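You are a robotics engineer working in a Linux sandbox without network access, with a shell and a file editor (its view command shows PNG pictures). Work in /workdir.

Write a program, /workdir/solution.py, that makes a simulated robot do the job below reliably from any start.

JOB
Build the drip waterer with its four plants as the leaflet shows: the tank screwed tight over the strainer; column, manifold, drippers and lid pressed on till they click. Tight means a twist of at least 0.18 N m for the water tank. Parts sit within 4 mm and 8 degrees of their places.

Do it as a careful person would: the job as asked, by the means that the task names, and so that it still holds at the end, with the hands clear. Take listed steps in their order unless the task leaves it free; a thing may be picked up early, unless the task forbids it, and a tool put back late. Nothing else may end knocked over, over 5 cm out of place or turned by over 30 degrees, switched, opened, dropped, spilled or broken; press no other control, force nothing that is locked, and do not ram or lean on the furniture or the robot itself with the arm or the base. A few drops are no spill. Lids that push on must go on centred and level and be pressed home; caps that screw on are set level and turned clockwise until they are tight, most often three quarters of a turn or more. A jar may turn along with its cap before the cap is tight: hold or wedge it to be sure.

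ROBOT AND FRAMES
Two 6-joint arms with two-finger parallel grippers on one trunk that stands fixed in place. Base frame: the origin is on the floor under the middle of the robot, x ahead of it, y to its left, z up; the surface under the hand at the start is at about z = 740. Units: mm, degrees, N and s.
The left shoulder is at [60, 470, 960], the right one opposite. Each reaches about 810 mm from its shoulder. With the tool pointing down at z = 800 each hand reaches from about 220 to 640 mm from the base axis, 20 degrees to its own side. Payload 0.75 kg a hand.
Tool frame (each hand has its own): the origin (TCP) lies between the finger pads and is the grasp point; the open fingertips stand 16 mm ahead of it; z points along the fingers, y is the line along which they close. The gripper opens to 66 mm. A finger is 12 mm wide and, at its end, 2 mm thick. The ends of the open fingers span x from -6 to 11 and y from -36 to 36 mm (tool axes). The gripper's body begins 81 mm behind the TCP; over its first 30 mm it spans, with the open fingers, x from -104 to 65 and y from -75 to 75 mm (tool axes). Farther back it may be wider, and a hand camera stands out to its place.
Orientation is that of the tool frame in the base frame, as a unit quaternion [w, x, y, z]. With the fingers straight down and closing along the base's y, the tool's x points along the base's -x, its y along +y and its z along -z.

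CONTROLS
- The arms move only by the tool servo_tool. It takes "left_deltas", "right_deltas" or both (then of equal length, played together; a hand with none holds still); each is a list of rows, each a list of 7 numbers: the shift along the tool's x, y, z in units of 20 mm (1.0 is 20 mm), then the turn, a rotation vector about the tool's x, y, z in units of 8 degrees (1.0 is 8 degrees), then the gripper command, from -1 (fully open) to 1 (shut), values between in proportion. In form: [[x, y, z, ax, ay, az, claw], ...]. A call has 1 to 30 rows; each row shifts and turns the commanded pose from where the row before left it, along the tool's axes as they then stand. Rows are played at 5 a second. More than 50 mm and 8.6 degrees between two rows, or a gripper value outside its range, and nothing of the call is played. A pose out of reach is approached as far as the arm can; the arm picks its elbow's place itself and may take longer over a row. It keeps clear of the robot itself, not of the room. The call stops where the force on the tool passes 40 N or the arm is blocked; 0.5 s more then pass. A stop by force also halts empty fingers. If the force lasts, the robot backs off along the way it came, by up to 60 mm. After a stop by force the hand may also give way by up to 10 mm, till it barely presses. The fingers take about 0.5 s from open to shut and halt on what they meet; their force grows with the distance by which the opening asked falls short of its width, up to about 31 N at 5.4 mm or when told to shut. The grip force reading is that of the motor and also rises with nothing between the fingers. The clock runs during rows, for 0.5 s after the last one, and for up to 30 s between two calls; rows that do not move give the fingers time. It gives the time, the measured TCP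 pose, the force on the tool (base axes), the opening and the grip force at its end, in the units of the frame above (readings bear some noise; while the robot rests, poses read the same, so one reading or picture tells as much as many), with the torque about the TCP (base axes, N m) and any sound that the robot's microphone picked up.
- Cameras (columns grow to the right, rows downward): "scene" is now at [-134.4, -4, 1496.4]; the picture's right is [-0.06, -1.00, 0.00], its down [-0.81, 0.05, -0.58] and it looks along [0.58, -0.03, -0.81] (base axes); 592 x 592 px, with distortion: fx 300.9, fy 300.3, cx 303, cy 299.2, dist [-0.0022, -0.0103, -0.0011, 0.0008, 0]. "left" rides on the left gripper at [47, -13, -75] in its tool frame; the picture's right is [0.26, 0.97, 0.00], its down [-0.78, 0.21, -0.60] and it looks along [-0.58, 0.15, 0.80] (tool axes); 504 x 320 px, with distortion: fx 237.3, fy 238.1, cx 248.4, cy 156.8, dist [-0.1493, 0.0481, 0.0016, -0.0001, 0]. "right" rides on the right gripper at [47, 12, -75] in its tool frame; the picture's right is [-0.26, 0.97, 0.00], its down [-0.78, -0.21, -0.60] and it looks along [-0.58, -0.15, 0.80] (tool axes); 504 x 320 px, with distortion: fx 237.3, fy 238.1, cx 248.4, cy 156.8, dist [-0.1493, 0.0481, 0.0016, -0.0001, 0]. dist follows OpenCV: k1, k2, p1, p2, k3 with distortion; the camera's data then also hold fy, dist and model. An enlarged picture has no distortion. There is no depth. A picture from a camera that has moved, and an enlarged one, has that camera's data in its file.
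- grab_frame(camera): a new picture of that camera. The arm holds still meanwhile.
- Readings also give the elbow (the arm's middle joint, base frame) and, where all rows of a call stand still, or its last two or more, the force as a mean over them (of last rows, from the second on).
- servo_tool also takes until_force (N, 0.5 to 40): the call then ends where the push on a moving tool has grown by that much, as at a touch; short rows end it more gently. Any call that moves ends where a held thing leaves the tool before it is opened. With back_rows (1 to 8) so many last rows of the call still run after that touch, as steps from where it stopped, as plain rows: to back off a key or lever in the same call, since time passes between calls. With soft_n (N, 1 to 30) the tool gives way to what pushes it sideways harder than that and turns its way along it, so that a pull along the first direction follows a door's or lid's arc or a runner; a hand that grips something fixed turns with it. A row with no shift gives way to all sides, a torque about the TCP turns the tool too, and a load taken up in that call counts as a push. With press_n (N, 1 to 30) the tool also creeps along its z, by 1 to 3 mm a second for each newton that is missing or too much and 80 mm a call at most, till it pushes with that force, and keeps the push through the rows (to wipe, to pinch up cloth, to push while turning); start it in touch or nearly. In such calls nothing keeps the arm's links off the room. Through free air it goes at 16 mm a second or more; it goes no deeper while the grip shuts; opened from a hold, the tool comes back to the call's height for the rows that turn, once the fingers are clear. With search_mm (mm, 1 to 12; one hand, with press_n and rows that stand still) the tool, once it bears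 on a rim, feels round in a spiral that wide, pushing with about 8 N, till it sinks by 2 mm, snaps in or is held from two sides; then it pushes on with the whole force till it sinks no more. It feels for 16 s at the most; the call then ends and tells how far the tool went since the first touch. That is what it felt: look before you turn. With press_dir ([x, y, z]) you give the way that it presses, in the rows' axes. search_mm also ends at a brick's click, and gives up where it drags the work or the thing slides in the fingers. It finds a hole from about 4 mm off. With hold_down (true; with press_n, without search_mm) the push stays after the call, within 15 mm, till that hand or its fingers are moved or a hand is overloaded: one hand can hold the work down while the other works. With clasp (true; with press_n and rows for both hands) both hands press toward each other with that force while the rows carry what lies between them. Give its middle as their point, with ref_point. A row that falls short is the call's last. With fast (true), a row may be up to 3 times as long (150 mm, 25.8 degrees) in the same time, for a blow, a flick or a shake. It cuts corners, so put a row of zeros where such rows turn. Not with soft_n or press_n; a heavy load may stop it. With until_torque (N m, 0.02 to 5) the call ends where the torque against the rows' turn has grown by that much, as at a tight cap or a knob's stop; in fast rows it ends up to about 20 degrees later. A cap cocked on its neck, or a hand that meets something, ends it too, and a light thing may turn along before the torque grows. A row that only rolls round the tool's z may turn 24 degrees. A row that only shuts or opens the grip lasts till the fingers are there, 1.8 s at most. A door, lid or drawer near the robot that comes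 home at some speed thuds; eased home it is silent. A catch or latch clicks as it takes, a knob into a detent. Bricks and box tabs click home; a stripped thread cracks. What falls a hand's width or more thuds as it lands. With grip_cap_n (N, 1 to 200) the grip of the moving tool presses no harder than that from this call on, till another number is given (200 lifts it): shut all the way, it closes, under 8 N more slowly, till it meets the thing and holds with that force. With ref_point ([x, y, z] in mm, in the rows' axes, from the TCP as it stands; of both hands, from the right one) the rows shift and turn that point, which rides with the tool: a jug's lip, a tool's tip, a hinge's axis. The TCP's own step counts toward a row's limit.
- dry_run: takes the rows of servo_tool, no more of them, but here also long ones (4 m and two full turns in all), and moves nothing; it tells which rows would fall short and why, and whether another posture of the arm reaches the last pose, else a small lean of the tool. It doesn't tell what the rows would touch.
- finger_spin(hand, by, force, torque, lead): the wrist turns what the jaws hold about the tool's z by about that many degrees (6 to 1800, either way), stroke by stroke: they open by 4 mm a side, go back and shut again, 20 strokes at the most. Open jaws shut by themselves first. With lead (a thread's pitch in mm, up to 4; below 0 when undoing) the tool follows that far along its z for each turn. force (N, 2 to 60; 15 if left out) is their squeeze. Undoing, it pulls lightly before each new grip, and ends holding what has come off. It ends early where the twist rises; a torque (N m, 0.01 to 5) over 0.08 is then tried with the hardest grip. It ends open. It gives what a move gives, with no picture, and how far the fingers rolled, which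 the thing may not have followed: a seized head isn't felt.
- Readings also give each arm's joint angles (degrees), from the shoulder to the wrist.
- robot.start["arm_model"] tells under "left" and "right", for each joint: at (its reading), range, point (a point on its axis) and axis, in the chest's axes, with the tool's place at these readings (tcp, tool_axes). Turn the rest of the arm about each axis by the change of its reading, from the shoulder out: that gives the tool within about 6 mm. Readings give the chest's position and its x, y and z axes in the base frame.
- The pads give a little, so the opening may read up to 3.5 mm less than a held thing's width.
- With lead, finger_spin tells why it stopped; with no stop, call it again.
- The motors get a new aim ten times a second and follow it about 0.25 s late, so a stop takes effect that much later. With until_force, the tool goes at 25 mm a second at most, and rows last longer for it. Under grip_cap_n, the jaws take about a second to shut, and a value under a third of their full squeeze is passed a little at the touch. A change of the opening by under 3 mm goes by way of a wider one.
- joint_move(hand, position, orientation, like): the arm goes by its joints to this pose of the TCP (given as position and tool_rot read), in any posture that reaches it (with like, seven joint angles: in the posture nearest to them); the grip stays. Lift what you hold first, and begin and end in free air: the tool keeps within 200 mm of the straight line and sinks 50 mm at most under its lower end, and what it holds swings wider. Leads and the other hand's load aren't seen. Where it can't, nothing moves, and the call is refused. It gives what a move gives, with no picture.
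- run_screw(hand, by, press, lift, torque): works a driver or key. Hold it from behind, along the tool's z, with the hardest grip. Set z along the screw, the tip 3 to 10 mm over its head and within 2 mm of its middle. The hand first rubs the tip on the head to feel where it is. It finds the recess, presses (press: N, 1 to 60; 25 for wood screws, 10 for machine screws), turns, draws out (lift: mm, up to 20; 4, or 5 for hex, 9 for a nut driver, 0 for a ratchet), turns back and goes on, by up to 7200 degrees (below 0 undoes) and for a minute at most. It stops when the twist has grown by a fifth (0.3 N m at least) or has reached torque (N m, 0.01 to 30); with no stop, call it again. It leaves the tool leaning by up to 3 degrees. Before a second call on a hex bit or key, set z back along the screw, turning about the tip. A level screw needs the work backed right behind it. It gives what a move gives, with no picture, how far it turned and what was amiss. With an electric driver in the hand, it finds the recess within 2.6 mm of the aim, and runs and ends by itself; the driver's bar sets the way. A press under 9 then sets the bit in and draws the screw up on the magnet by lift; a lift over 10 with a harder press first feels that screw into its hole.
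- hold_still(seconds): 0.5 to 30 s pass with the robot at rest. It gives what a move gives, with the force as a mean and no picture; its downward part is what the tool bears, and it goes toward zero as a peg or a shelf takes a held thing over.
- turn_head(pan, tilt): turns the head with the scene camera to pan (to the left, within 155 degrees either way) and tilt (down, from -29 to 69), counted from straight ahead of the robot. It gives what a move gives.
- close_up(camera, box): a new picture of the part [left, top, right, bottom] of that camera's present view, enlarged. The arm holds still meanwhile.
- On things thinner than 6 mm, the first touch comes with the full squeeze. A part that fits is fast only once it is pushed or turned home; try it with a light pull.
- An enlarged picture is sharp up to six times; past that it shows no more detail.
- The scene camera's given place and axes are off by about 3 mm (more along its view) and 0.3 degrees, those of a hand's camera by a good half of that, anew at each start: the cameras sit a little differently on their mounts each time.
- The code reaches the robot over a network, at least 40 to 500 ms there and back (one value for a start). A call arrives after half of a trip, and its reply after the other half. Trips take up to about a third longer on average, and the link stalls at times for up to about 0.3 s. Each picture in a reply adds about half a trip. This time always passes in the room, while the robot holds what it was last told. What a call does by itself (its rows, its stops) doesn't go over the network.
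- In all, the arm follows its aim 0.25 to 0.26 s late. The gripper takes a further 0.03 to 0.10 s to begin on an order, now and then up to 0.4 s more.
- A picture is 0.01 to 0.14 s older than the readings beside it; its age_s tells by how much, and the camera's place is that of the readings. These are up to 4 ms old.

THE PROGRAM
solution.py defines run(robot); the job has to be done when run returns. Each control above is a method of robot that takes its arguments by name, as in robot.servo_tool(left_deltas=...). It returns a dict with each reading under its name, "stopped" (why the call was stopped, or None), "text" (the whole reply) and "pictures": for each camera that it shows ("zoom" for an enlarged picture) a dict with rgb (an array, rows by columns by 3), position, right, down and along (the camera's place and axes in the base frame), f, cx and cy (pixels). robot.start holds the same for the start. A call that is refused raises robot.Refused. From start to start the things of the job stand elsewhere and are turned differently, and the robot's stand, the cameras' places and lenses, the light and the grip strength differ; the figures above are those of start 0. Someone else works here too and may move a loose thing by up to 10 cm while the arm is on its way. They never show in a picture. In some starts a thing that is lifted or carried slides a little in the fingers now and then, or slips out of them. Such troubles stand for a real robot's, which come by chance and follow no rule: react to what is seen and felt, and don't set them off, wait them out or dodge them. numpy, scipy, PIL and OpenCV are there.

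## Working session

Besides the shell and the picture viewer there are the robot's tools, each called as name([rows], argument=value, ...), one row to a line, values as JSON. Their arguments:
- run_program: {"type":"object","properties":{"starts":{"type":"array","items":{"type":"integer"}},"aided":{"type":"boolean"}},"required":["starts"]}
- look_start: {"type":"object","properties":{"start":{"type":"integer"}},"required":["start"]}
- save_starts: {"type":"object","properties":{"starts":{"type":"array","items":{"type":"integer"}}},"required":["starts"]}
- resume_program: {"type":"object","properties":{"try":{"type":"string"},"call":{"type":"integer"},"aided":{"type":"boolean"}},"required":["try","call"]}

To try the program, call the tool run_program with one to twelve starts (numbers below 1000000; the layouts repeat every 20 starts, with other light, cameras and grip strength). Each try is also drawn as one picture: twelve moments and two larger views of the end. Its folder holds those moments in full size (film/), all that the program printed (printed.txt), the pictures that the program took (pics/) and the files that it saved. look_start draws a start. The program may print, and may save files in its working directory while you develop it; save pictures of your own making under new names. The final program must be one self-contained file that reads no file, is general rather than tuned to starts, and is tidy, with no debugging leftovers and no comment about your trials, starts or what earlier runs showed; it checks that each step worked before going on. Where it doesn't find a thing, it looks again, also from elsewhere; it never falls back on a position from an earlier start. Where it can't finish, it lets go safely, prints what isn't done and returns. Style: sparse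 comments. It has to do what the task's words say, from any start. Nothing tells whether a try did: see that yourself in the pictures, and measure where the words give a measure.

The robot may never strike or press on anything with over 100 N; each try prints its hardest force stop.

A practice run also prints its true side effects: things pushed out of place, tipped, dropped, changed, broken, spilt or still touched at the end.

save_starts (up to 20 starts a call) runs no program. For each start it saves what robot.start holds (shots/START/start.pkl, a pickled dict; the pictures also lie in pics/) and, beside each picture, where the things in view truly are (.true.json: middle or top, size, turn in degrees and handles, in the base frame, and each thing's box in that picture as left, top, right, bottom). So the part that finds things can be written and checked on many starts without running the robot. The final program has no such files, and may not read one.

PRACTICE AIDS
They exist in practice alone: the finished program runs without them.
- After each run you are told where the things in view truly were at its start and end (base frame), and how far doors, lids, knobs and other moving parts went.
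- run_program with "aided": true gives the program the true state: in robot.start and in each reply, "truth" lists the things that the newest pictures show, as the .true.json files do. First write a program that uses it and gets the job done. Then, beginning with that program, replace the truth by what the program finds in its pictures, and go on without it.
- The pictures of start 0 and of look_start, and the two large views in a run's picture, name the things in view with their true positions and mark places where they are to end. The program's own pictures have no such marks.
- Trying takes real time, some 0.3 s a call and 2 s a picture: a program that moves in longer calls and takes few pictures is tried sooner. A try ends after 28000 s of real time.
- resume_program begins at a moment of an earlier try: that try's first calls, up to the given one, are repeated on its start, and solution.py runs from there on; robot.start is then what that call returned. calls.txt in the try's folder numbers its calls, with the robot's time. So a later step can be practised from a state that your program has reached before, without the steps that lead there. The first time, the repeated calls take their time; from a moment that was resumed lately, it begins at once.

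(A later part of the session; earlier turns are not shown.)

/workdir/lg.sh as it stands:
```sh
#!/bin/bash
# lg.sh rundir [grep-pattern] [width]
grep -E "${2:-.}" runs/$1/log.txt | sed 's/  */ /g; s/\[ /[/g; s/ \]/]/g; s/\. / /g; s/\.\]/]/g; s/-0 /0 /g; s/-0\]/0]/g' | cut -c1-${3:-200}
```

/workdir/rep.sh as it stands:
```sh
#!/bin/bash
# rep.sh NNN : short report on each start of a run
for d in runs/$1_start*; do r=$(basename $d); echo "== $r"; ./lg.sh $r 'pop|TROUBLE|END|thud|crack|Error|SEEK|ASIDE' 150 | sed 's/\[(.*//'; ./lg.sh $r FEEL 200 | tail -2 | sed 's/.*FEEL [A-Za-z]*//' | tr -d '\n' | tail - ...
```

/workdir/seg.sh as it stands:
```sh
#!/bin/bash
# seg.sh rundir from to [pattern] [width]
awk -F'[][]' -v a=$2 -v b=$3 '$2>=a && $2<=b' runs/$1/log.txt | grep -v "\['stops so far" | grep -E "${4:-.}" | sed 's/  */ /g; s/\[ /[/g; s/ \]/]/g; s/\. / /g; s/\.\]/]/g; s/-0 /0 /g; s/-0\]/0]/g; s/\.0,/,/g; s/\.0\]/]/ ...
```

run_program(starts=[24,25,26,27,28,29,30,31])

```text
start 24: the program ran to its end; ended at 1243 s after 749 calls; force stops 0; side effects: none; picture: runs/025_start24/film.png
truly, at the start (base frame, mm): potted jade plant middle [467.0, 352.0, 783.0], turned -89.0 degrees; potted jade plant middle [468.0, 272.0, 783.0], turned -89.0 degrees; potted jade plant middle [567.0, 353.0, 783.0], turned -89.0 degrees; potted jade plant middle [568.0, 273.0, 783.0], turned -89.0 degrees; yellow strainer middle [403.0, -422.0, 778.0], turned -90.0 degrees; square column middle [519.0, 197.0, 797.0], turned -89.0 degrees; cross manifold middle [558.0, -362.0, 768.0], turned -90.0 degrees; red dripper middle [403.0, -222.0, 772.0], turned -90.0 degrees; red dripper middle [403.0, -272.0, 772.0], turned -90.0 degrees; red dripper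 middle [403.0, -322.0, 772.0], turned -90.0 degrees; red dripper middle [403.0, -372.0, 772.0], turned -90.0 degrees; water tank middle [613.0, -222.0, 789.0], turned -90.0 degrees; tank lid middle [493.0, -222.0, 763.0], turned -90.0 degrees; waterer parts board middle [513.0, -322.0, 758.0], turned -90.0 degrees; waterer base middle [525.0, -15.0, 757.0], turned -90.0 degrees; waterer pot board middle [518.0, 272.0, 754.0], turned -89.0 degrees
truly, at the end (base frame, mm): potted jade plant middle [525.0, -86.0, 786.0], turned -20.0 degrees; potted jade plant middle [595.0, -16.0, 786.0], turned 176.0 degrees; potted jade plant middle [455.0, -16.0, 786.0], turned -64.0 degrees; potted jade plant middle [526.0, 55.0, 786.0], turned -119.0 degrees; yellow strainer middle [525.0, -14.0, 875.0], turned -111.0 degrees; square column middle [525.0, -15.0, 802.0], turned 180.0 degrees; cross manifold middle [525.0, -15.0, 855.0], turned 0.0 degrees; red dripper middle [455.0, -14.0, 858.0], turned -31.0 degrees; red dripper middle [525.0, -85.0, 858.0], turned -121.0 degrees; red dripper middle [525.0, 55.0, 858.0], turned -130.0 degrees; water tank middle [525.0, -15.0, 903.0], turned -93.0 degrees; tank lid middle [525.0, -15.0, 949.0], turned -121.0 degrees; waterer parts board middle [513.0, -322.0, 758.0], turned -90.0 degrees; waterer pot board middle [518.0, 272.0, 754.0], turned -89.0 degrees

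start 25: the program ran to its end; ended at 861 s after 505 calls; force stops 0; side effects: none; picture: runs/025_start25/film.png
truly, at the start (base frame, mm): potted jade plant middle [467.0, 344.0, 783.0], turned -88.0 degrees; potted jade plant middle [470.0, 264.0, 783.0], turned -88.0 degrees; potted jade plant middle [567.0, 348.0, 783.0], turned -88.0 degrees; potted jade plant middle [570.0, 268.0, 783.0], turned -88.0 degrees; yellow strainer middle [421.0, -454.0, 778.0], turned -84.0 degrees; square column middle [523.0, 191.0, 797.0], turned -88.0 degrees; cross manifold middle [569.0, -378.0, 768.0], turned -84.0 degrees; red dripper middle [400.0, -255.0, 772.0], turned -84.0 degrees; red dripper middle [405.0, -305.0, 772.0], turned -84.0 degrees; red dripper middle [410.0, -355.0, 772.0], turned -84.0 degrees; red dripper middle [416.0, -404.0, 772.0], turned -84.0 degrees; water tank middle [608.0, -233.0, 789.0], turned -84.0 degrees; tank lid middle [489.0, -246.0, 763.0], turned -84.0 degrees; waterer parts board middle [520.0, -343.0, 758.0], turned -84.0 degrees; waterer base middle [525.0, -15.0, 757.0], turned -90.0 degrees; waterer pot board middle [520.0, 266.0, 754.0], turned -88.0 degrees
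truly, at the end (base frame, mm): potted jade plant middle [526.0, -86.0, 786.0], turned -17.0 degrees; potted jade plant middle [595.0, -13.0, 786.0], turned -177.0 degrees; potted jade plant middle [455.0, -16.0, 786.0], turned -110.0 degrees; potted jade plant middle [525.0, 55.0, 786.0], turned -48.0 degrees; yellow strainer middle [421.0, -454.0, 778.0], turned -84.0 degrees; square column middle [525.0, -15.0, 802.0], turned 180.0 degrees; cross manifold middle [525.0, -15.0, 855.0], turned -90.0 degrees; red dripper middle [455.0, -14.0, 858.0], turned -114.0 degrees; red dripper middle [525.0, -85.0, 858.0], turned -124.0 degrees; water tank middle [608.0, -233.0, 789.0], turned -84.0 degrees; tank lid middle [489.0, -246.0, 763.0], turned -84.0 degrees; waterer parts board middle [520.0, -343.0, 758.0], turned -84.0 degrees; waterer pot board middle [520.0, 266.0, 754.0], turned -88.0 degrees
dripper: the dripper or a part beside it is not where it was
strainer: no hand can take the strainer to its place
strainer: no hand can take the strainer to its place
strainer: no hand can take the strainer to its place
strainer: no hand can take the strainer to its place
strainer: no hand can take the strainer to its place
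strainer: no hand can take the strainer to its place
strainer: no hand can take the strainer to its place
Stopped the strainer could not be fitted

start 26: the program ran to its end; ended at 1434 s after 765 calls; force stops 0; side effects: none; picture: runs/025_start26/film.png
truly, at the start (base frame, mm): potted jade plant middle [437.0, 353.0, 783.0], turned -92.0 degrees; potted jade plant middle [434.0, 274.0, 783.0], turned -92.0 degrees; potted jade plant middle [537.0, 350.0, 783.0], turned -92.0 degrees; potted jade plant middle [534.0, 270.0, 783.0], turned -92.0 degrees; yellow strainer middle [421.0, -420.0, 778.0], turned -89.0 degrees; square column middle [482.0, 197.0, 797.0], turned -92.0 degrees; cross manifold middle [576.0, -358.0, 768.0], turned -89.0 degrees; red dripper middle [419.0, -220.0, 772.0], turned -89.0 degrees; red dripper middle [419.0, -270.0, 772.0], turned -89.0 degrees; red dripper middle [420.0, -320.0, 772.0], turned -89.0 degrees; red dripper middle [421.0, -370.0, 772.0], turned -89.0 degrees; water tank middle [629.0, -217.0, 789.0], turned -89.0 degrees; tank lid middle [509.0, -218.0, 763.0], turned -89.0 degrees; waterer parts board middle [530.0, -318.0, 758.0], turned -89.0 degrees; waterer base middle [525.0, -15.0, 757.0], turned -90.0 degrees; waterer pot board middle [484.0, 272.0, 754.0], turned -92.0 degrees
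truly, at the end (base frame, mm): potted jade plant middle [525.0, -84.0, 786.0], turned -18.0 degrees; potted jade plant middle [596.0, -15.0, 786.0], turned -72.0 degrees; potted jade plant middle [453.0, -14.0, 786.0], turned -47.0 degrees; potted jade plant middle [524.0, 56.0, 786.0], turned -122.0 degrees; yellow strainer middle [525.0, -14.0, 875.0], turned -2.0 degrees; square column middle [524.0, -14.0, 802.0], turned 180.0 degrees; cross manifold middle [524.0, -14.0, 855.0], turned -90.0 degrees; red dripper middle [454.0, -14.0, 858.0], turned -129.0 degrees; red dripper middle [525.0, -84.0, 858.0], turned -39.0 degrees; red dripper middle [524.0, 56.0, 858.0], turned -29.0 degrees; water tank middle [524.0, -14.0, 903.0], turned -59.0 degrees; tank lid middle [524.0, -14.0, 949.0], turned -129.0 degrees; waterer parts board middle [529.0, -318.0, 758.0], turned -89.0 degrees; waterer pot board middle [484.0, 272.0, 754.0], turned -92.0 degrees
pot: the pot or a part beside it is not where it was

start 27: the program ran to its end; ended at 1266 s after 738 calls; force stops 0; side effects: none; picture: runs/025_start27/film.png
truly, at the start (base frame, mm): potted jade plant middle [480.0, 346.0, 783.0], turned -91.0 degrees; potted jade plant middle [478.0, 266.0, 783.0], turned -91.0 degrees; potted jade plant middle [580.0, 344.0, 783.0], turned -91.0 degrees; potted jade plant middle [578.0, 264.0, 783.0], turned -91.0 degrees; yellow strainer middle [387.0, -404.0, 778.0], turned -101.0 degrees; square column middle [526.0, 190.0, 797.0], turned -91.0 degrees; cross manifold middle [551.0, -374.0, 768.0], turned -101.0 degrees; red dripper middle [425.0, -207.0, 772.0], turned -101.0 degrees; red dripper middle [416.0, -256.0, 772.0],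 turned -101.0 degrees; red dripper middle [406.0, -305.0, 772.0], turned -101.0 degrees; red dripper middle [397.0, -354.0, 772.0], turned -101.0 degrees; water tank middle [632.0, -247.0, 789.0], turned -101.0 degrees; tank lid middle [514.0, -224.0, 763.0], turned -101.0 degrees; waterer parts board middle [514.0, -326.0, 758.0], turned -101.0 degrees; waterer base middle [525.0, -15.0, 757.0], turned -90.0 degrees; waterer pot board middle [528.0, 265.0, 754.0], turned -91.0 degrees
truly, at the end (base frame, mm): potted jade plant middle [525.0, -87.0, 786.0], turned -32.0 degrees; potted jade plant middle [595.0, -16.0, 786.0], turned -86.0 degrees; potted jade plant middle [456.0, -16.0, 786.0], turned -121.0 degrees; potted jade plant middle [526.0, 54.0, 786.0], turned -176.0 degrees; yellow strainer middle [525.0, -16.0, 875.0], turned -131.0 degrees; square column middle [525.0, -16.0, 802.0], turned 179.0 degrees; cross manifold middle [525.0, -16.0, 855.0], turned -91.0 degrees; red dripper middle [455.0, -14.0, 858.0], turned -42.0 degrees; red dripper middle [524.0, -86.0, 858.0], turned -42.0 degrees; red dripper middle [526.0, 54.0, 858.0], turned -11.0 degrees; water tank middle [525.0, -16.0, 903.0], turned -102.0 degrees; tank lid middle [525.0, -16.0, 949.0], turned -122.0 degrees; waterer parts board middle [514.0, -326.0, 758.0], turned -101.0 degrees; waterer pot board middle [528.0, 265.0, 754.0], turned -91.0 degrees

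start 28: the program ran to its end; ended at 1506 s after 751 calls; force stops 0; side effects: none; picture: runs/025_start28/film.png
truly, at the start (base frame, mm): potted jade plant middle [460.0, 354.0, 783.0], turned -94.0 degrees; potted jade plant middle [454.0, 274.0, 783.0], turned -94.0 degrees; potted jade plant middle [560.0, 347.0, 783.0], turned -94.0 degrees; potted jade plant middle [554.0, 267.0, 783.0], turned -94.0 degrees; yellow strainer middle [397.0, -424.0, 778.0], turned -94.0 degrees; square column middle [499.0, 196.0, 797.0], turned -94.0 degrees; cross manifold middle [556.0, -375.0, 768.0], turned -94.0 degrees; red dripper middle [411.0, -224.0, 772.0], turned -94.0 degrees; red dripper middle [407.0, -274.0, 772.0], turned -94.0 degrees; red dripper middle [404.0, -324.0, 772.0], turned -94.0 degrees; red dripper middle [400.0, -374.0, 772.0], turned -94.0 degrees; water tank middle [620.0, -239.0, 789.0], turned -94.0 degrees; tank lid middle [500.0, -231.0, 763.0], turned -94.0 degrees; waterer parts board middle [514.0, -332.0, 758.0], turned -94.0 degrees; waterer base middle [525.0, -15.0, 757.0], turned -90.0 degrees; waterer pot board middle [504.0, 270.0, 754.0], turned -94.0 degrees
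truly, at the end (base frame, mm): potted jade plant middle [524.0, -85.0, 786.0], turned -30.0 degrees; potted jade plant middle [595.0, -15.0, 786.0], turned 170.0 degrees; potted jade plant middle [454.0, -15.0, 786.0], turned -65.0 degrees; potted jade plant middle [525.0, 56.0, 786.0], turned -169.0 degrees; yellow strainer middle [525.0, -15.0, 875.0], turned -1.0 degrees; square column middle [524.0, -15.0, 802.0], turned -180.0 degrees; cross manifold middle [524.0, -15.0, 855.0], turned 0.0 degrees; red dripper middle [454.0, -14.0, 858.0], turned -28.0 degrees; red dripper middle [524.0, -85.0, 858.0], turned -36.0 degrees; red dripper middle [525.0, 55.0, 858.0], turned -16.0 degrees; water tank middle [524.0, -15.0, 903.0], turned -100.0 degrees; tank lid middle [524.0, -15.0, 949.0], turned -125.0 degrees; waterer parts board middle [513.0, -332.0, 758.0], turned -94.0 degrees; waterer pot board middle [504.0, 270.0, 754.0], turned -94.0 degrees
pot: the pot or a part beside it is not where it was

start 29: the program ran to its end; ended at 1237 s after 713 calls; force stops 0; side effects: none; picture: runs/025_start29/film.png
truly, at the start (base frame, mm): potted jade plant middle [434.0, 343.0, 783.0], turned -85.0 degrees; potted jade plant middle [442.0, 264.0, 783.0], turned -85.0 degrees; potted jade plant middle [534.0, 353.0, 783.0], turned -85.0 degrees; potted jade plant middle [541.0, 273.0, 783.0], turned -85.0 degrees; yellow strainer middle [375.0, -407.0, 778.0], turned -106.0 degrees; square column middle [498.0, 194.0, 797.0], turned -85.0 degrees; cross manifold middle [541.0, -394.0, 768.0], turned -106.0 degrees; red dripper middle [432.0, -215.0, 772.0], turned -106.0 degrees; red dripper middle [417.0, -263.0, 772.0],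 turned -106.0 degrees; red dripper middle [403.0, -311.0, 772.0], turned -106.0 degrees; red dripper middle [389.0, -359.0, 772.0], turned -106.0 degrees; water tank middle [633.0, -275.0, 789.0], turned -106.0 degrees; tank lid middle [518.0, -241.0, 763.0], turned -106.0 degrees; waterer parts board middle [509.0, -342.0, 758.0], turned -106.0 degrees; waterer base middle [525.0, -15.0, 757.0], turned -90.0 degrees; waterer pot board middle [491.0, 268.0, 754.0], turned -85.0 degrees
truly, at the end (base frame, mm): potted jade plant middle [524.0, -84.0, 786.0], turned -14.0 degrees; potted jade plant middle [595.0, -15.0, 786.0], turned -71.0 degrees; potted jade plant middle [454.0, -15.0, 786.0], turned -109.0 degrees; potted jade plant middle [524.0, 55.0, 786.0], turned -164.0 degrees; yellow strainer middle [524.0, -14.0, 875.0], turned -17.0 degrees; square column middle [524.0, -14.0, 802.0], turned 180.0 degrees; cross manifold middle [524.0, -14.0, 855.0], turned -90.0 degrees; red dripper middle [454.0, -14.0, 858.0], turned -47.0 degrees; red dripper middle [524.0, -84.0, 858.0], turned -45.0 degrees; red dripper middle [524.0, 56.0, 858.0], turned -27.0 degrees; water tank middle [524.0, -14.0, 903.0], turned -52.0 degrees; tank lid middle [524.0, -14.0, 949.0], turned -126.0 degrees; waterer parts board middle [509.0, -343.0, 758.0], turned -106.0 degrees; waterer pot board middle [491.0, 268.0, 754.0], turned -85.0 degrees

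start 30: the program ran to its end; ended at 1281 s after 717 calls; force stops 0; side effects: none; picture: runs/025_start30/film.png
truly, at the start (base frame, mm): potted jade plant middle [475.0, 353.0, 783.0], turned -93.0 degrees; potted jade plant middle [470.0, 273.0, 783.0], turned -93.0 degrees; potted jade plant middle [575.0, 347.0, 783.0], turned -93.0 degrees; potted jade plant middle [570.0, 267.0, 783.0], turned -93.0 degrees; yellow strainer middle [382.0, -438.0, 778.0], turned -96.0 degrees; square column middle [515.0, 195.0, 797.0], turned -93.0 degrees; cross manifold middle [543.0, -394.0, 768.0], turned -96.0 degrees; red dripper middle [403.0, -239.0, 772.0], turned -96.0 degrees; red dripper middle [398.0, -289.0, 772.0], turned -96.0 degrees; red dripper middle [393.0, -339.0, 772.0], turned -96.0 degrees; red dripper middle [388.0, -389.0, 772.0], turned -96.0 degrees; water tank middle [612.0, -261.0, 789.0], turned -96.0 degrees; tank lid middle [492.0, -248.0, 763.0], turned -96.0 degrees; waterer parts board middle [502.0, -350.0, 758.0], turned -96.0 degrees; waterer base middle [525.0, -15.0, 757.0], turned -90.0 degrees; waterer pot board middle [520.0, 270.0, 754.0], turned -93.0 degrees
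truly, at the end (base frame, mm): potted jade plant middle [525.0, -85.0, 786.0], turned -37.0 degrees; potted jade plant middle [595.0, -15.0, 786.0], turned -88.0 degrees; potted jade plant middle [456.0, -15.0, 786.0], turned -65.0 degrees; potted jade plant middle [525.0, 55.0, 786.0], turned -53.0 degrees; yellow strainer middle [525.0, -14.0, 875.0], turned 4.0 degrees; square column middle [525.0, -14.0, 802.0], turned 179.0 degrees; cross manifold middle [525.0, -14.0, 855.0], turned 0.0 degrees; red dripper middle [455.0, -15.0, 858.0], turned -125.0 degrees; red dripper middle [525.0, -84.0, 858.0], turned -130.0 degrees; red dripper middle [525.0, 56.0, 858.0], turned -16.0 degrees; water tank middle [525.0, -14.0, 903.0], turned -38.0 degrees; tank lid middle [525.0, -14.0, 949.0], turned -126.0 degrees; waterer parts board middle [502.0, -350.0, 758.0], turned -96.0 degrees; waterer pot board middle [520.0, 270.0, 754.0], turned -93.0 degrees

start 31: the program ran to its end; ended at 1203 s after 717 calls; force stops 0; side effects: none; picture: runs/025_start31/film.png
truly, at the start (base frame, mm): potted jade plant middle [434.0, 351.0, 783.0], turned -96.0 degrees; potted jade plant middle [426.0, 272.0, 783.0], turned -96.0 degrees; potted jade plant middle [533.0, 341.0, 783.0], turned -96.0 degrees; potted jade plant middle [525.0, 262.0, 783.0], turned -96.0 degrees; yellow strainer middle [394.0, -432.0, 778.0], turned -97.0 degrees; square column middle [468.0, 192.0, 797.0], turned -96.0 degrees; cross manifold middle [555.0, -392.0, 768.0], turned -97.0 degrees; red dripper middle [419.0, -234.0, 772.0], turned -97.0 degrees; red dripper middle [413.0, -283.0, 772.0], turned -97.0 degrees; red dripper middle [407.0, -333.0, 772.0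], turned -97.0 degrees; red dripper middle [400.0, -382.0, 772.0], turned -97.0 degrees; water tank middle [628.0, -260.0, 789.0], turned -97.0 degrees; tank lid middle [509.0, -245.0, 763.0], turned -97.0 degrees; waterer parts board middle [516.0, -347.0, 758.0], turned -97.0 degrees; waterer pot board middle [476.0, 267.0, 754.0], turned -96.0 degrees; waterer base middle [525.0, -15.0, 757.0], turned -90.0 degrees
truly, at the end (base frame, mm): potted jade plant middle [525.0, -84.0, 786.0], turned -20.0 degrees; potted jade plant middle [595.0, -14.0, 786.0], turned 154.0 degrees; potted jade plant middle [455.0, -14.0, 786.0], turned -66.0 degrees; potted jade plant middle [525.0, 55.0, 786.0], turned -126.0 degrees; yellow strainer middle [525.0, -14.0, 875.0], turned -13.0 degrees; square column middle [525.0, -14.0, 802.0], turned 180.0 degrees; cross manifold middle [525.0, -14.0, 855.0], turned -90.0 degrees; red dripper middle [455.0, -15.0, 858.0], turned -126.0 degrees; red dripper middle [525.0, -84.0, 858.0], turned -40.0 degrees; red dripper middle [525.0, 56.0, 858.0], turned -18.0 degrees; water tank middle [525.0, -14.0, 903.0], turned -101.0 degrees; tank lid middle [525.0, -14.0, 949.0], turned -127.0 degrees; waterer parts board middle [516.0, -347.0, 758.0], turned -97.0 degrees; waterer pot board middle [476.0, 267.0, 754.0], turned -96.0 degrees
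```

```bash
cd /workdir; ./rep.sh 025; ./seg.sh 025_start25 245 470 'PLAN|TROUBLE|EXAM|confirm|CHECK|snap' 150 | sed 's/ q \[[^]]*\]//g' | head -60
```

```text
== 025_start24
[749] END wall 1640 cpu 145 t 1242.9
 [-0.03 0 0 -0.02 -0.03 0.1 0.13 0.17 0.21 0.24 0.29] [0.31] crown [-0.3 0.1 0][0 0 -0.1] t 1229.3
== 025_start25
[310] TROUBLE dripper: the dripper or a part beside it is not where it was
[320] SEEK found strainer mid [428.6 -452 778.1] tilt 179 dir -31 4.8s []
[435] TROUBLE strainer: no hand can take the strainer to its place
[445] SEEK found strainer mid [428.6 -452 778.1] tilt 179 dir -26 3.9s []
[448] TROUBLE strainer: no hand can take the strainer to its place
[456] SEEK found strainer mid [428.7 -452 778.3] tilt 178 dir -35 4.5s []
[459] TROUBLE strainer: no hand can take the strainer to its place
[467] SEEK found strainer mid [428.7 -452 778.3] tilt 178 dir -35 4.6s []
[470] TROUBLE strainer: no hand can take the strainer to its place
[478] SEEK found strainer mid [428.6 -451.9 778.5] tilt 178 dir -37 4.2s []
[481] TROUBLE strainer: no hand can take the strainer to its place
[489] SEEK found strainer mid [428.7 -452 778.3] tilt 178 dir -37 4.2s []
[492] TROUBLE strainer: no hand can take the strainer to its place
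[500] SEEK found strainer mid [428.6 -451.9 778.5] tilt 178 dir -37 4.2s []
[503] TROUBLE strainer: no hand can take the strainer to its place
[505] TROUBLE Stopped the strainer could not be fitted
[505] END wall 1054 cpu 143 t 861.4
== 025_start26
[148] TROUBLE pot: the pot or a part beside it is not where it was
[158] SEEK found pot mid [455.8 328.8 783.7] tilt 1 dir -165 31.9s []
[765] END wall 1804 cpu 184 t 1433.5
 [-0.01 0.04 0.04 -0.01 0.01 0.01 0.02 0.08] [-0.08 0.16 0.18 0.2 0.29 0.3 0.33] crown [-0.4 0.1 0][0 0 0.2] t 1418.5
== 025_start27
[738] END wall 1652 cpu 144 t 1266.0
 [0 -0.03 -0.01 0.02 -0.03 0.05 0.03 0] [0 -0.02 0.02 0 0.07 0.18 0.27 0.23 0.28 0.33] crown [-0.4 0.3 0][0 0 -0.6] t 1252.2
== 025_start28
[120] TROUBLE pot: the pot or a part beside it is not where it was
[130] SEEK found pot mid [437 209.5 783.6] tilt 0 dir -164 30.5s []
[751] END wall 1838 cpu 177 t 1505.5
 -0.04 -0.01 0 0 0 -0.03 -0.02] [-0.02 0.04 -0.01 0.08 0.19 0.22 0.21 0.24 0.25 0.29 0.28] crown [-0.5 0.2 0][0 0 -0.3] t 1490.0
== 025_start29
[713] END wall 1620 cpu 143 t 1236.5
 -0.01 0.01 -0.01 0.04] [0.01 -0.02 0.01 0.07 0.13 0.17 0.2 0.22 0.23 0.25 0.28 0.28 0.28] crown [-0.1 0.1 0][0 0 -0.1] t 1222.3
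== 025_start30
[717] END wall 1634 cpu 144 t 1281.2
-0.02 -0.04 0 0.06 -0.05] [-0.01 -0.03 0.02 -0.01 0.05 0.15 0.16 0.16 0.17 0.26 0.27 0.34] crown [-0.4 0.3 0][0 0 0.2] t 1266.8
== 025_start31
[717] END wall 1597 cpu 143 t 1203.3
[0.06 0 0.01 0 -0.01 0.01 0.04 -0.12] [0.03 0.02 0.01 -0.02 0.09 0.11 0.24 0.27 0.23 0.32] crown [-0.6 -0.1 0][0 0 0.1] t 1189.5
[260] !! servo_tool 449.2 ['heard: snap']
[267] CHECKPOINT dripper
[267] PLAN dripper right w14.4 c2.2 [424 -407 797] head 100 lean 50 cost 1.1 -> [595 -15 883] head 40 lean 50 q [41 49 61 -2
[271] confirm [405 -253 751] dripper 0.63/11 [-0.3 -0.5 0][0 0 0]
[271] confirm [411 -302 751] dripper 0.59/62 [-0.2 0.2 0][0 0 0]
[271] confirm [417 -352 751] dripper 0.61/69 [-0.4 0.1 0][0 0 0]
[271] confirm [428 -452 760] strainer 0.64/132 [-0.3 -0.1 0][0 0 0]
[299] !! servo_tool 515.7 ['heard: snap']
[306] CHECKPOINT dripper
[306] PLAN dripper right w14.4 c1.7 [416 -357 797] head 80 lean 50 cost 0.7 -> [525 54 883] head 50 lean 50 q [48 48 62 3 21 
[310] confirm [405 -253 751] dripper 0.60/53 [-0.4 0.3 0][0 0 0]
[310] confirm [411 -302 751] dripper 0.61/69 [-0.3 0.2 0][0 0 0]
[310] confirm [429 -452 760] strainer 0.32/31 [0 -0.1 0][0 0 0]
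[310] confirm [494 -243 749] lid 0.72/159 [-0.3 -0.2 0][0 0 0]
[310] TROUBLE dripper: the dripper or a part beside it is not where it was
[311] CHECKPOINT trouble
[318] confirm [406 -253 751] dripper 0.73/32 [0 0 0][0 0 0]
[318] confirm [411 -303 751] dripper 0.73/32 [0.1 -0.1 0][0 0 0]
[318] confirm [417 -352 751] dripper 0.74/32 [0.5 -0.1 0][0 0 0]
[318] confirm [614 -229 749] tank 0.83/442 [-0.1 0 0][0 0 0]
[318] confirm [494 -243 749] lid 0.78/138 [-0.1 0 0][0 0 0]
[320] EXAMINE True scene [438 -460 767] strainer mid [428.6 -452 778.1] tilt 179 dir -31 2.1s
[323] PLAN dripper right w14.4 c1.7 [416 -357 797] head 80 lean 50 cost 0.7 -> [525 54 883] head 50 lean 50 q [48 48 62 3 21 
[327] confirm [405 -253 751] dripper 0.61/52 [-0.3 0.3 0][0 0 0]
[327] confirm [411 -302 751] dripper 0.58/68 [-0.3 0.2 0][0 0 0]
[327] confirm [494 -243 749] lid 0.72/158 [-0.3 -0.2 0][0 0 0]
[349] !! servo_tool 614.5 ['heard: snap']
[356] CHECKPOINT dripper
[356] PLAN dripper right w14.4 c0.6 [411 -306 798] head 80 lean 40 cost 0.5 -> [527 -84 883] head 40 lean 40 q [40 33 86 0 23 
[360] confirm [405 -253 751] dripper 0.61/60 [-0.3 0.2 0][0 0 0]
[360] confirm [494 -243 749] lid 0.75/233 [-0.3 -0.2 0][0 0 0]
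[387] !! servo_tool 674.6 ['heard: snap']
[394] CHECKPOINT dripper
[394] PLAN dripper right w14.4 c0.6 [405 -256 798] head 80 lean 40 cost 0.4 -> [457 -14 883] head 50 lean 40 q [49 32 86 2 22
[398] confirm [494 -243 749] lid 0.72/277 [-0.2 -0.2 0][0 0 0]
[428] !! servo_tool 739.5 ['heard: snap']
[435] CHECKPOINT strainer
[435] TROUBLE strainer: no hand can take the strainer to its place
[436] CHECKPOINT trouble
[443] confirm [614 -229 749] tank 0.83/442 [-0.1 0 0][0 0 0]
[443] confirm [494 -243 749] lid 0.79/138 [0 0 0][0 0 0]
[445] EXAMINE True scene [438 -460 767] strainer mid [428.6 -452 778.1] tilt 179 dir -26 1.8s
[448] TROUBLE strainer: no hand can take the strainer to its place
[449] CHECKPOINT trouble
[454] confirm [614 -229 749] tank 0.83/442 [-0.1 0 0][0 0 0]
[454] confirm [494 -243 749] lid 0.80/138 [0 0 0][0 0 0]
[456] EXAMINE True scene [438 -460 767] strainer mid [428.7 -452 778.3] tilt 178 dir -35 2.1s
[459] TROUBLE strainer: no hand can take the strainer to its place
[460] CHECKPOINT trouble
[465] confirm [614 -229 749] tank 0.83/442 [-0.1 0 0][0 0 0]
[465] confirm [494 -243 749] lid 0.79/138 [0 0 0][0 0 0]
[467] EXAMINE True scene [438 -460 767] strainer mid [428.7 -452 778.3] tilt 178 dir -35 2.1s
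[470] TROUBLE strainer: no hand can take the strainer to its place
```

```bash
cd /workdir; ./seg.sh 025_start25 310 320 'FIT|sight' 170; n=$(./seg.sh 025_start25 320 320 'FIT' 160 | sed -n 2p | grep -o 'FIT[0-9]*' | tr -d FIT); m=$(./seg.sh 025_start25 310 310 'FIT' 160 | grep -o 'FIT[0-9]*' | tr -d FIT); python -c "
import cv2,numpy as np
a=[cv2.imread('runs/025_start25/fit%03d.jpg'%n) for n in ($m,$n)]
cv2.imwrite('v/a.jpg',np.concatenate(a,0))"
```

```text
[310] FIT54 0.5s right:0.72 scene:0.66 | dripper[-0.5 -0.1 0.1][0 0 0](0.64/31,0.57/48) right hand[-0.4 0.1 -0.2][0 0 0]
[318] FIT55 0.2s scene:0.00 scene:0.79 scene:0.00 | base[-0.2 0.1 0][0 0 0](0.00/0,0.79/484,0.00/0)
[318] FIT56 0.2s scene:0.89 scene:0.77 scene:0.00 | board[0 0.1 0][0 0 0](0.89/527,0.77/187,0.00/0)
[318] FIT57 0.2s scene:0.00 scene:0.72 scene:0.80 | board[-0.1 0 0][0 0 0](0.00/0,0.72/144,0.80/860)
[318] sightings [436 -459 748] strainer 0.75/17 [-1.9 1.5 -0.5][1.9 3.9 0]
[320] FIT58 0.1s right:0.87 | right hand[-0.4 -0.4 1.1][-0.1 0 -0.1]
[320] FIT59 0.1s scene:0.76 right:0.46 | strainer[-2.9 0.1 6.7][1.3 2.5 0](0.76/52,0.46/35)
[320] FIT60 0.1s scene:0.76 right:0.44 | strainer[-7.7 2.4 4.5][7.6 13.1 0.3](0.76/49,0.44/35)
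[320] FIT61 0.1s scene:0.87 right:0.50 | strainer[-2.3 -0.2 7][-0.3 -0.5 0](0.87/52,0.50/37)
[320] FIT62 0.1s scene:0.75 right:0.42 | strainer[-4.4 4.4 5.3][11.8 5.8 -0.8](0.75/51,0.42/40)
[320] FIT63 0.1s scene:0.88 right:0.52 | strainer[-1.4 -3.2 6.1][10.6 8 0.1](0.88/45,0.52/34)
[320] FIT64 0.1s scene:0.50 right:0.38 | strainer[-5 -3.4 4.7][-6 8.7 -0.4](0.50/33,0.38/20)
```

View /workdir/v/a.jpg

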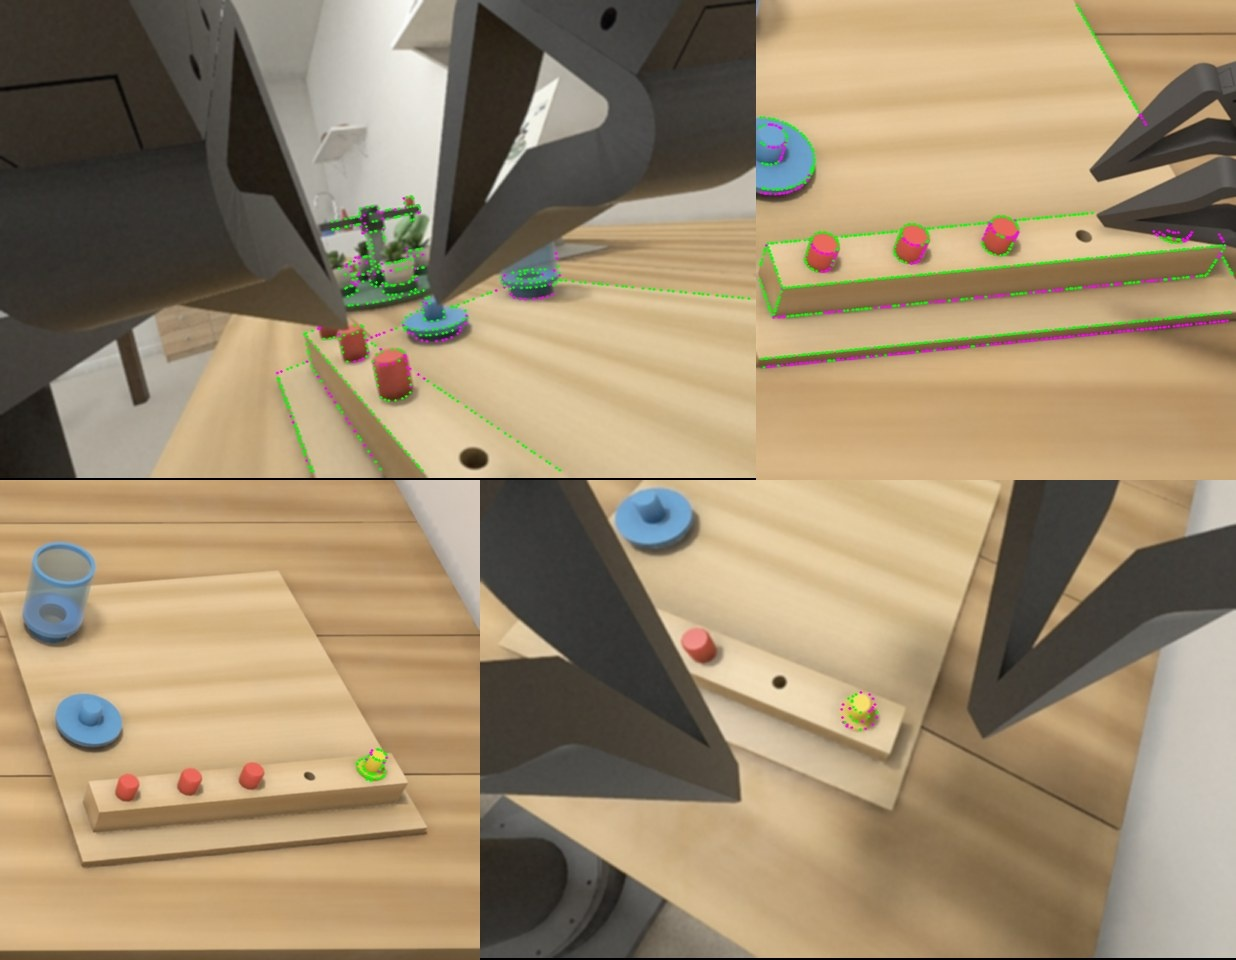

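```bash
cd /workdir && ls && wc -l src/*.py
```

```text
a.txt
b.txt
build.py
cal.pkl
dims.py
kin.py
lg.sh
lib.py
m1.py
m2.py
m3.py
m4.py
m5.py
m6.py
m7.py
m8.py
m9.py
mont.py
pics
pshapes.py
rep.sh
replay.py
runs
seg.sh
shots
solution.py
src
src_019
src_023
src_jump
start0
sub.py
t1.py
t10.py
t11.py
t12.py
t13.py
t14.py
t15.py
t2.py
t3.py
t4.py
t5.py
t6.py
t7.py
t8.py
t9.py
v
  100 src/a_math.py
  119 src/b_shapes.py
  133 src/c_parts.py
  303 src/d_vision.py
  276 src/e_arm.py
  184 src/f_world.py
  245 src/g_plan.py
  333 src/h_job.py
  156 src/x_dev.py
   49 src/x_head.py
 1898 total
```

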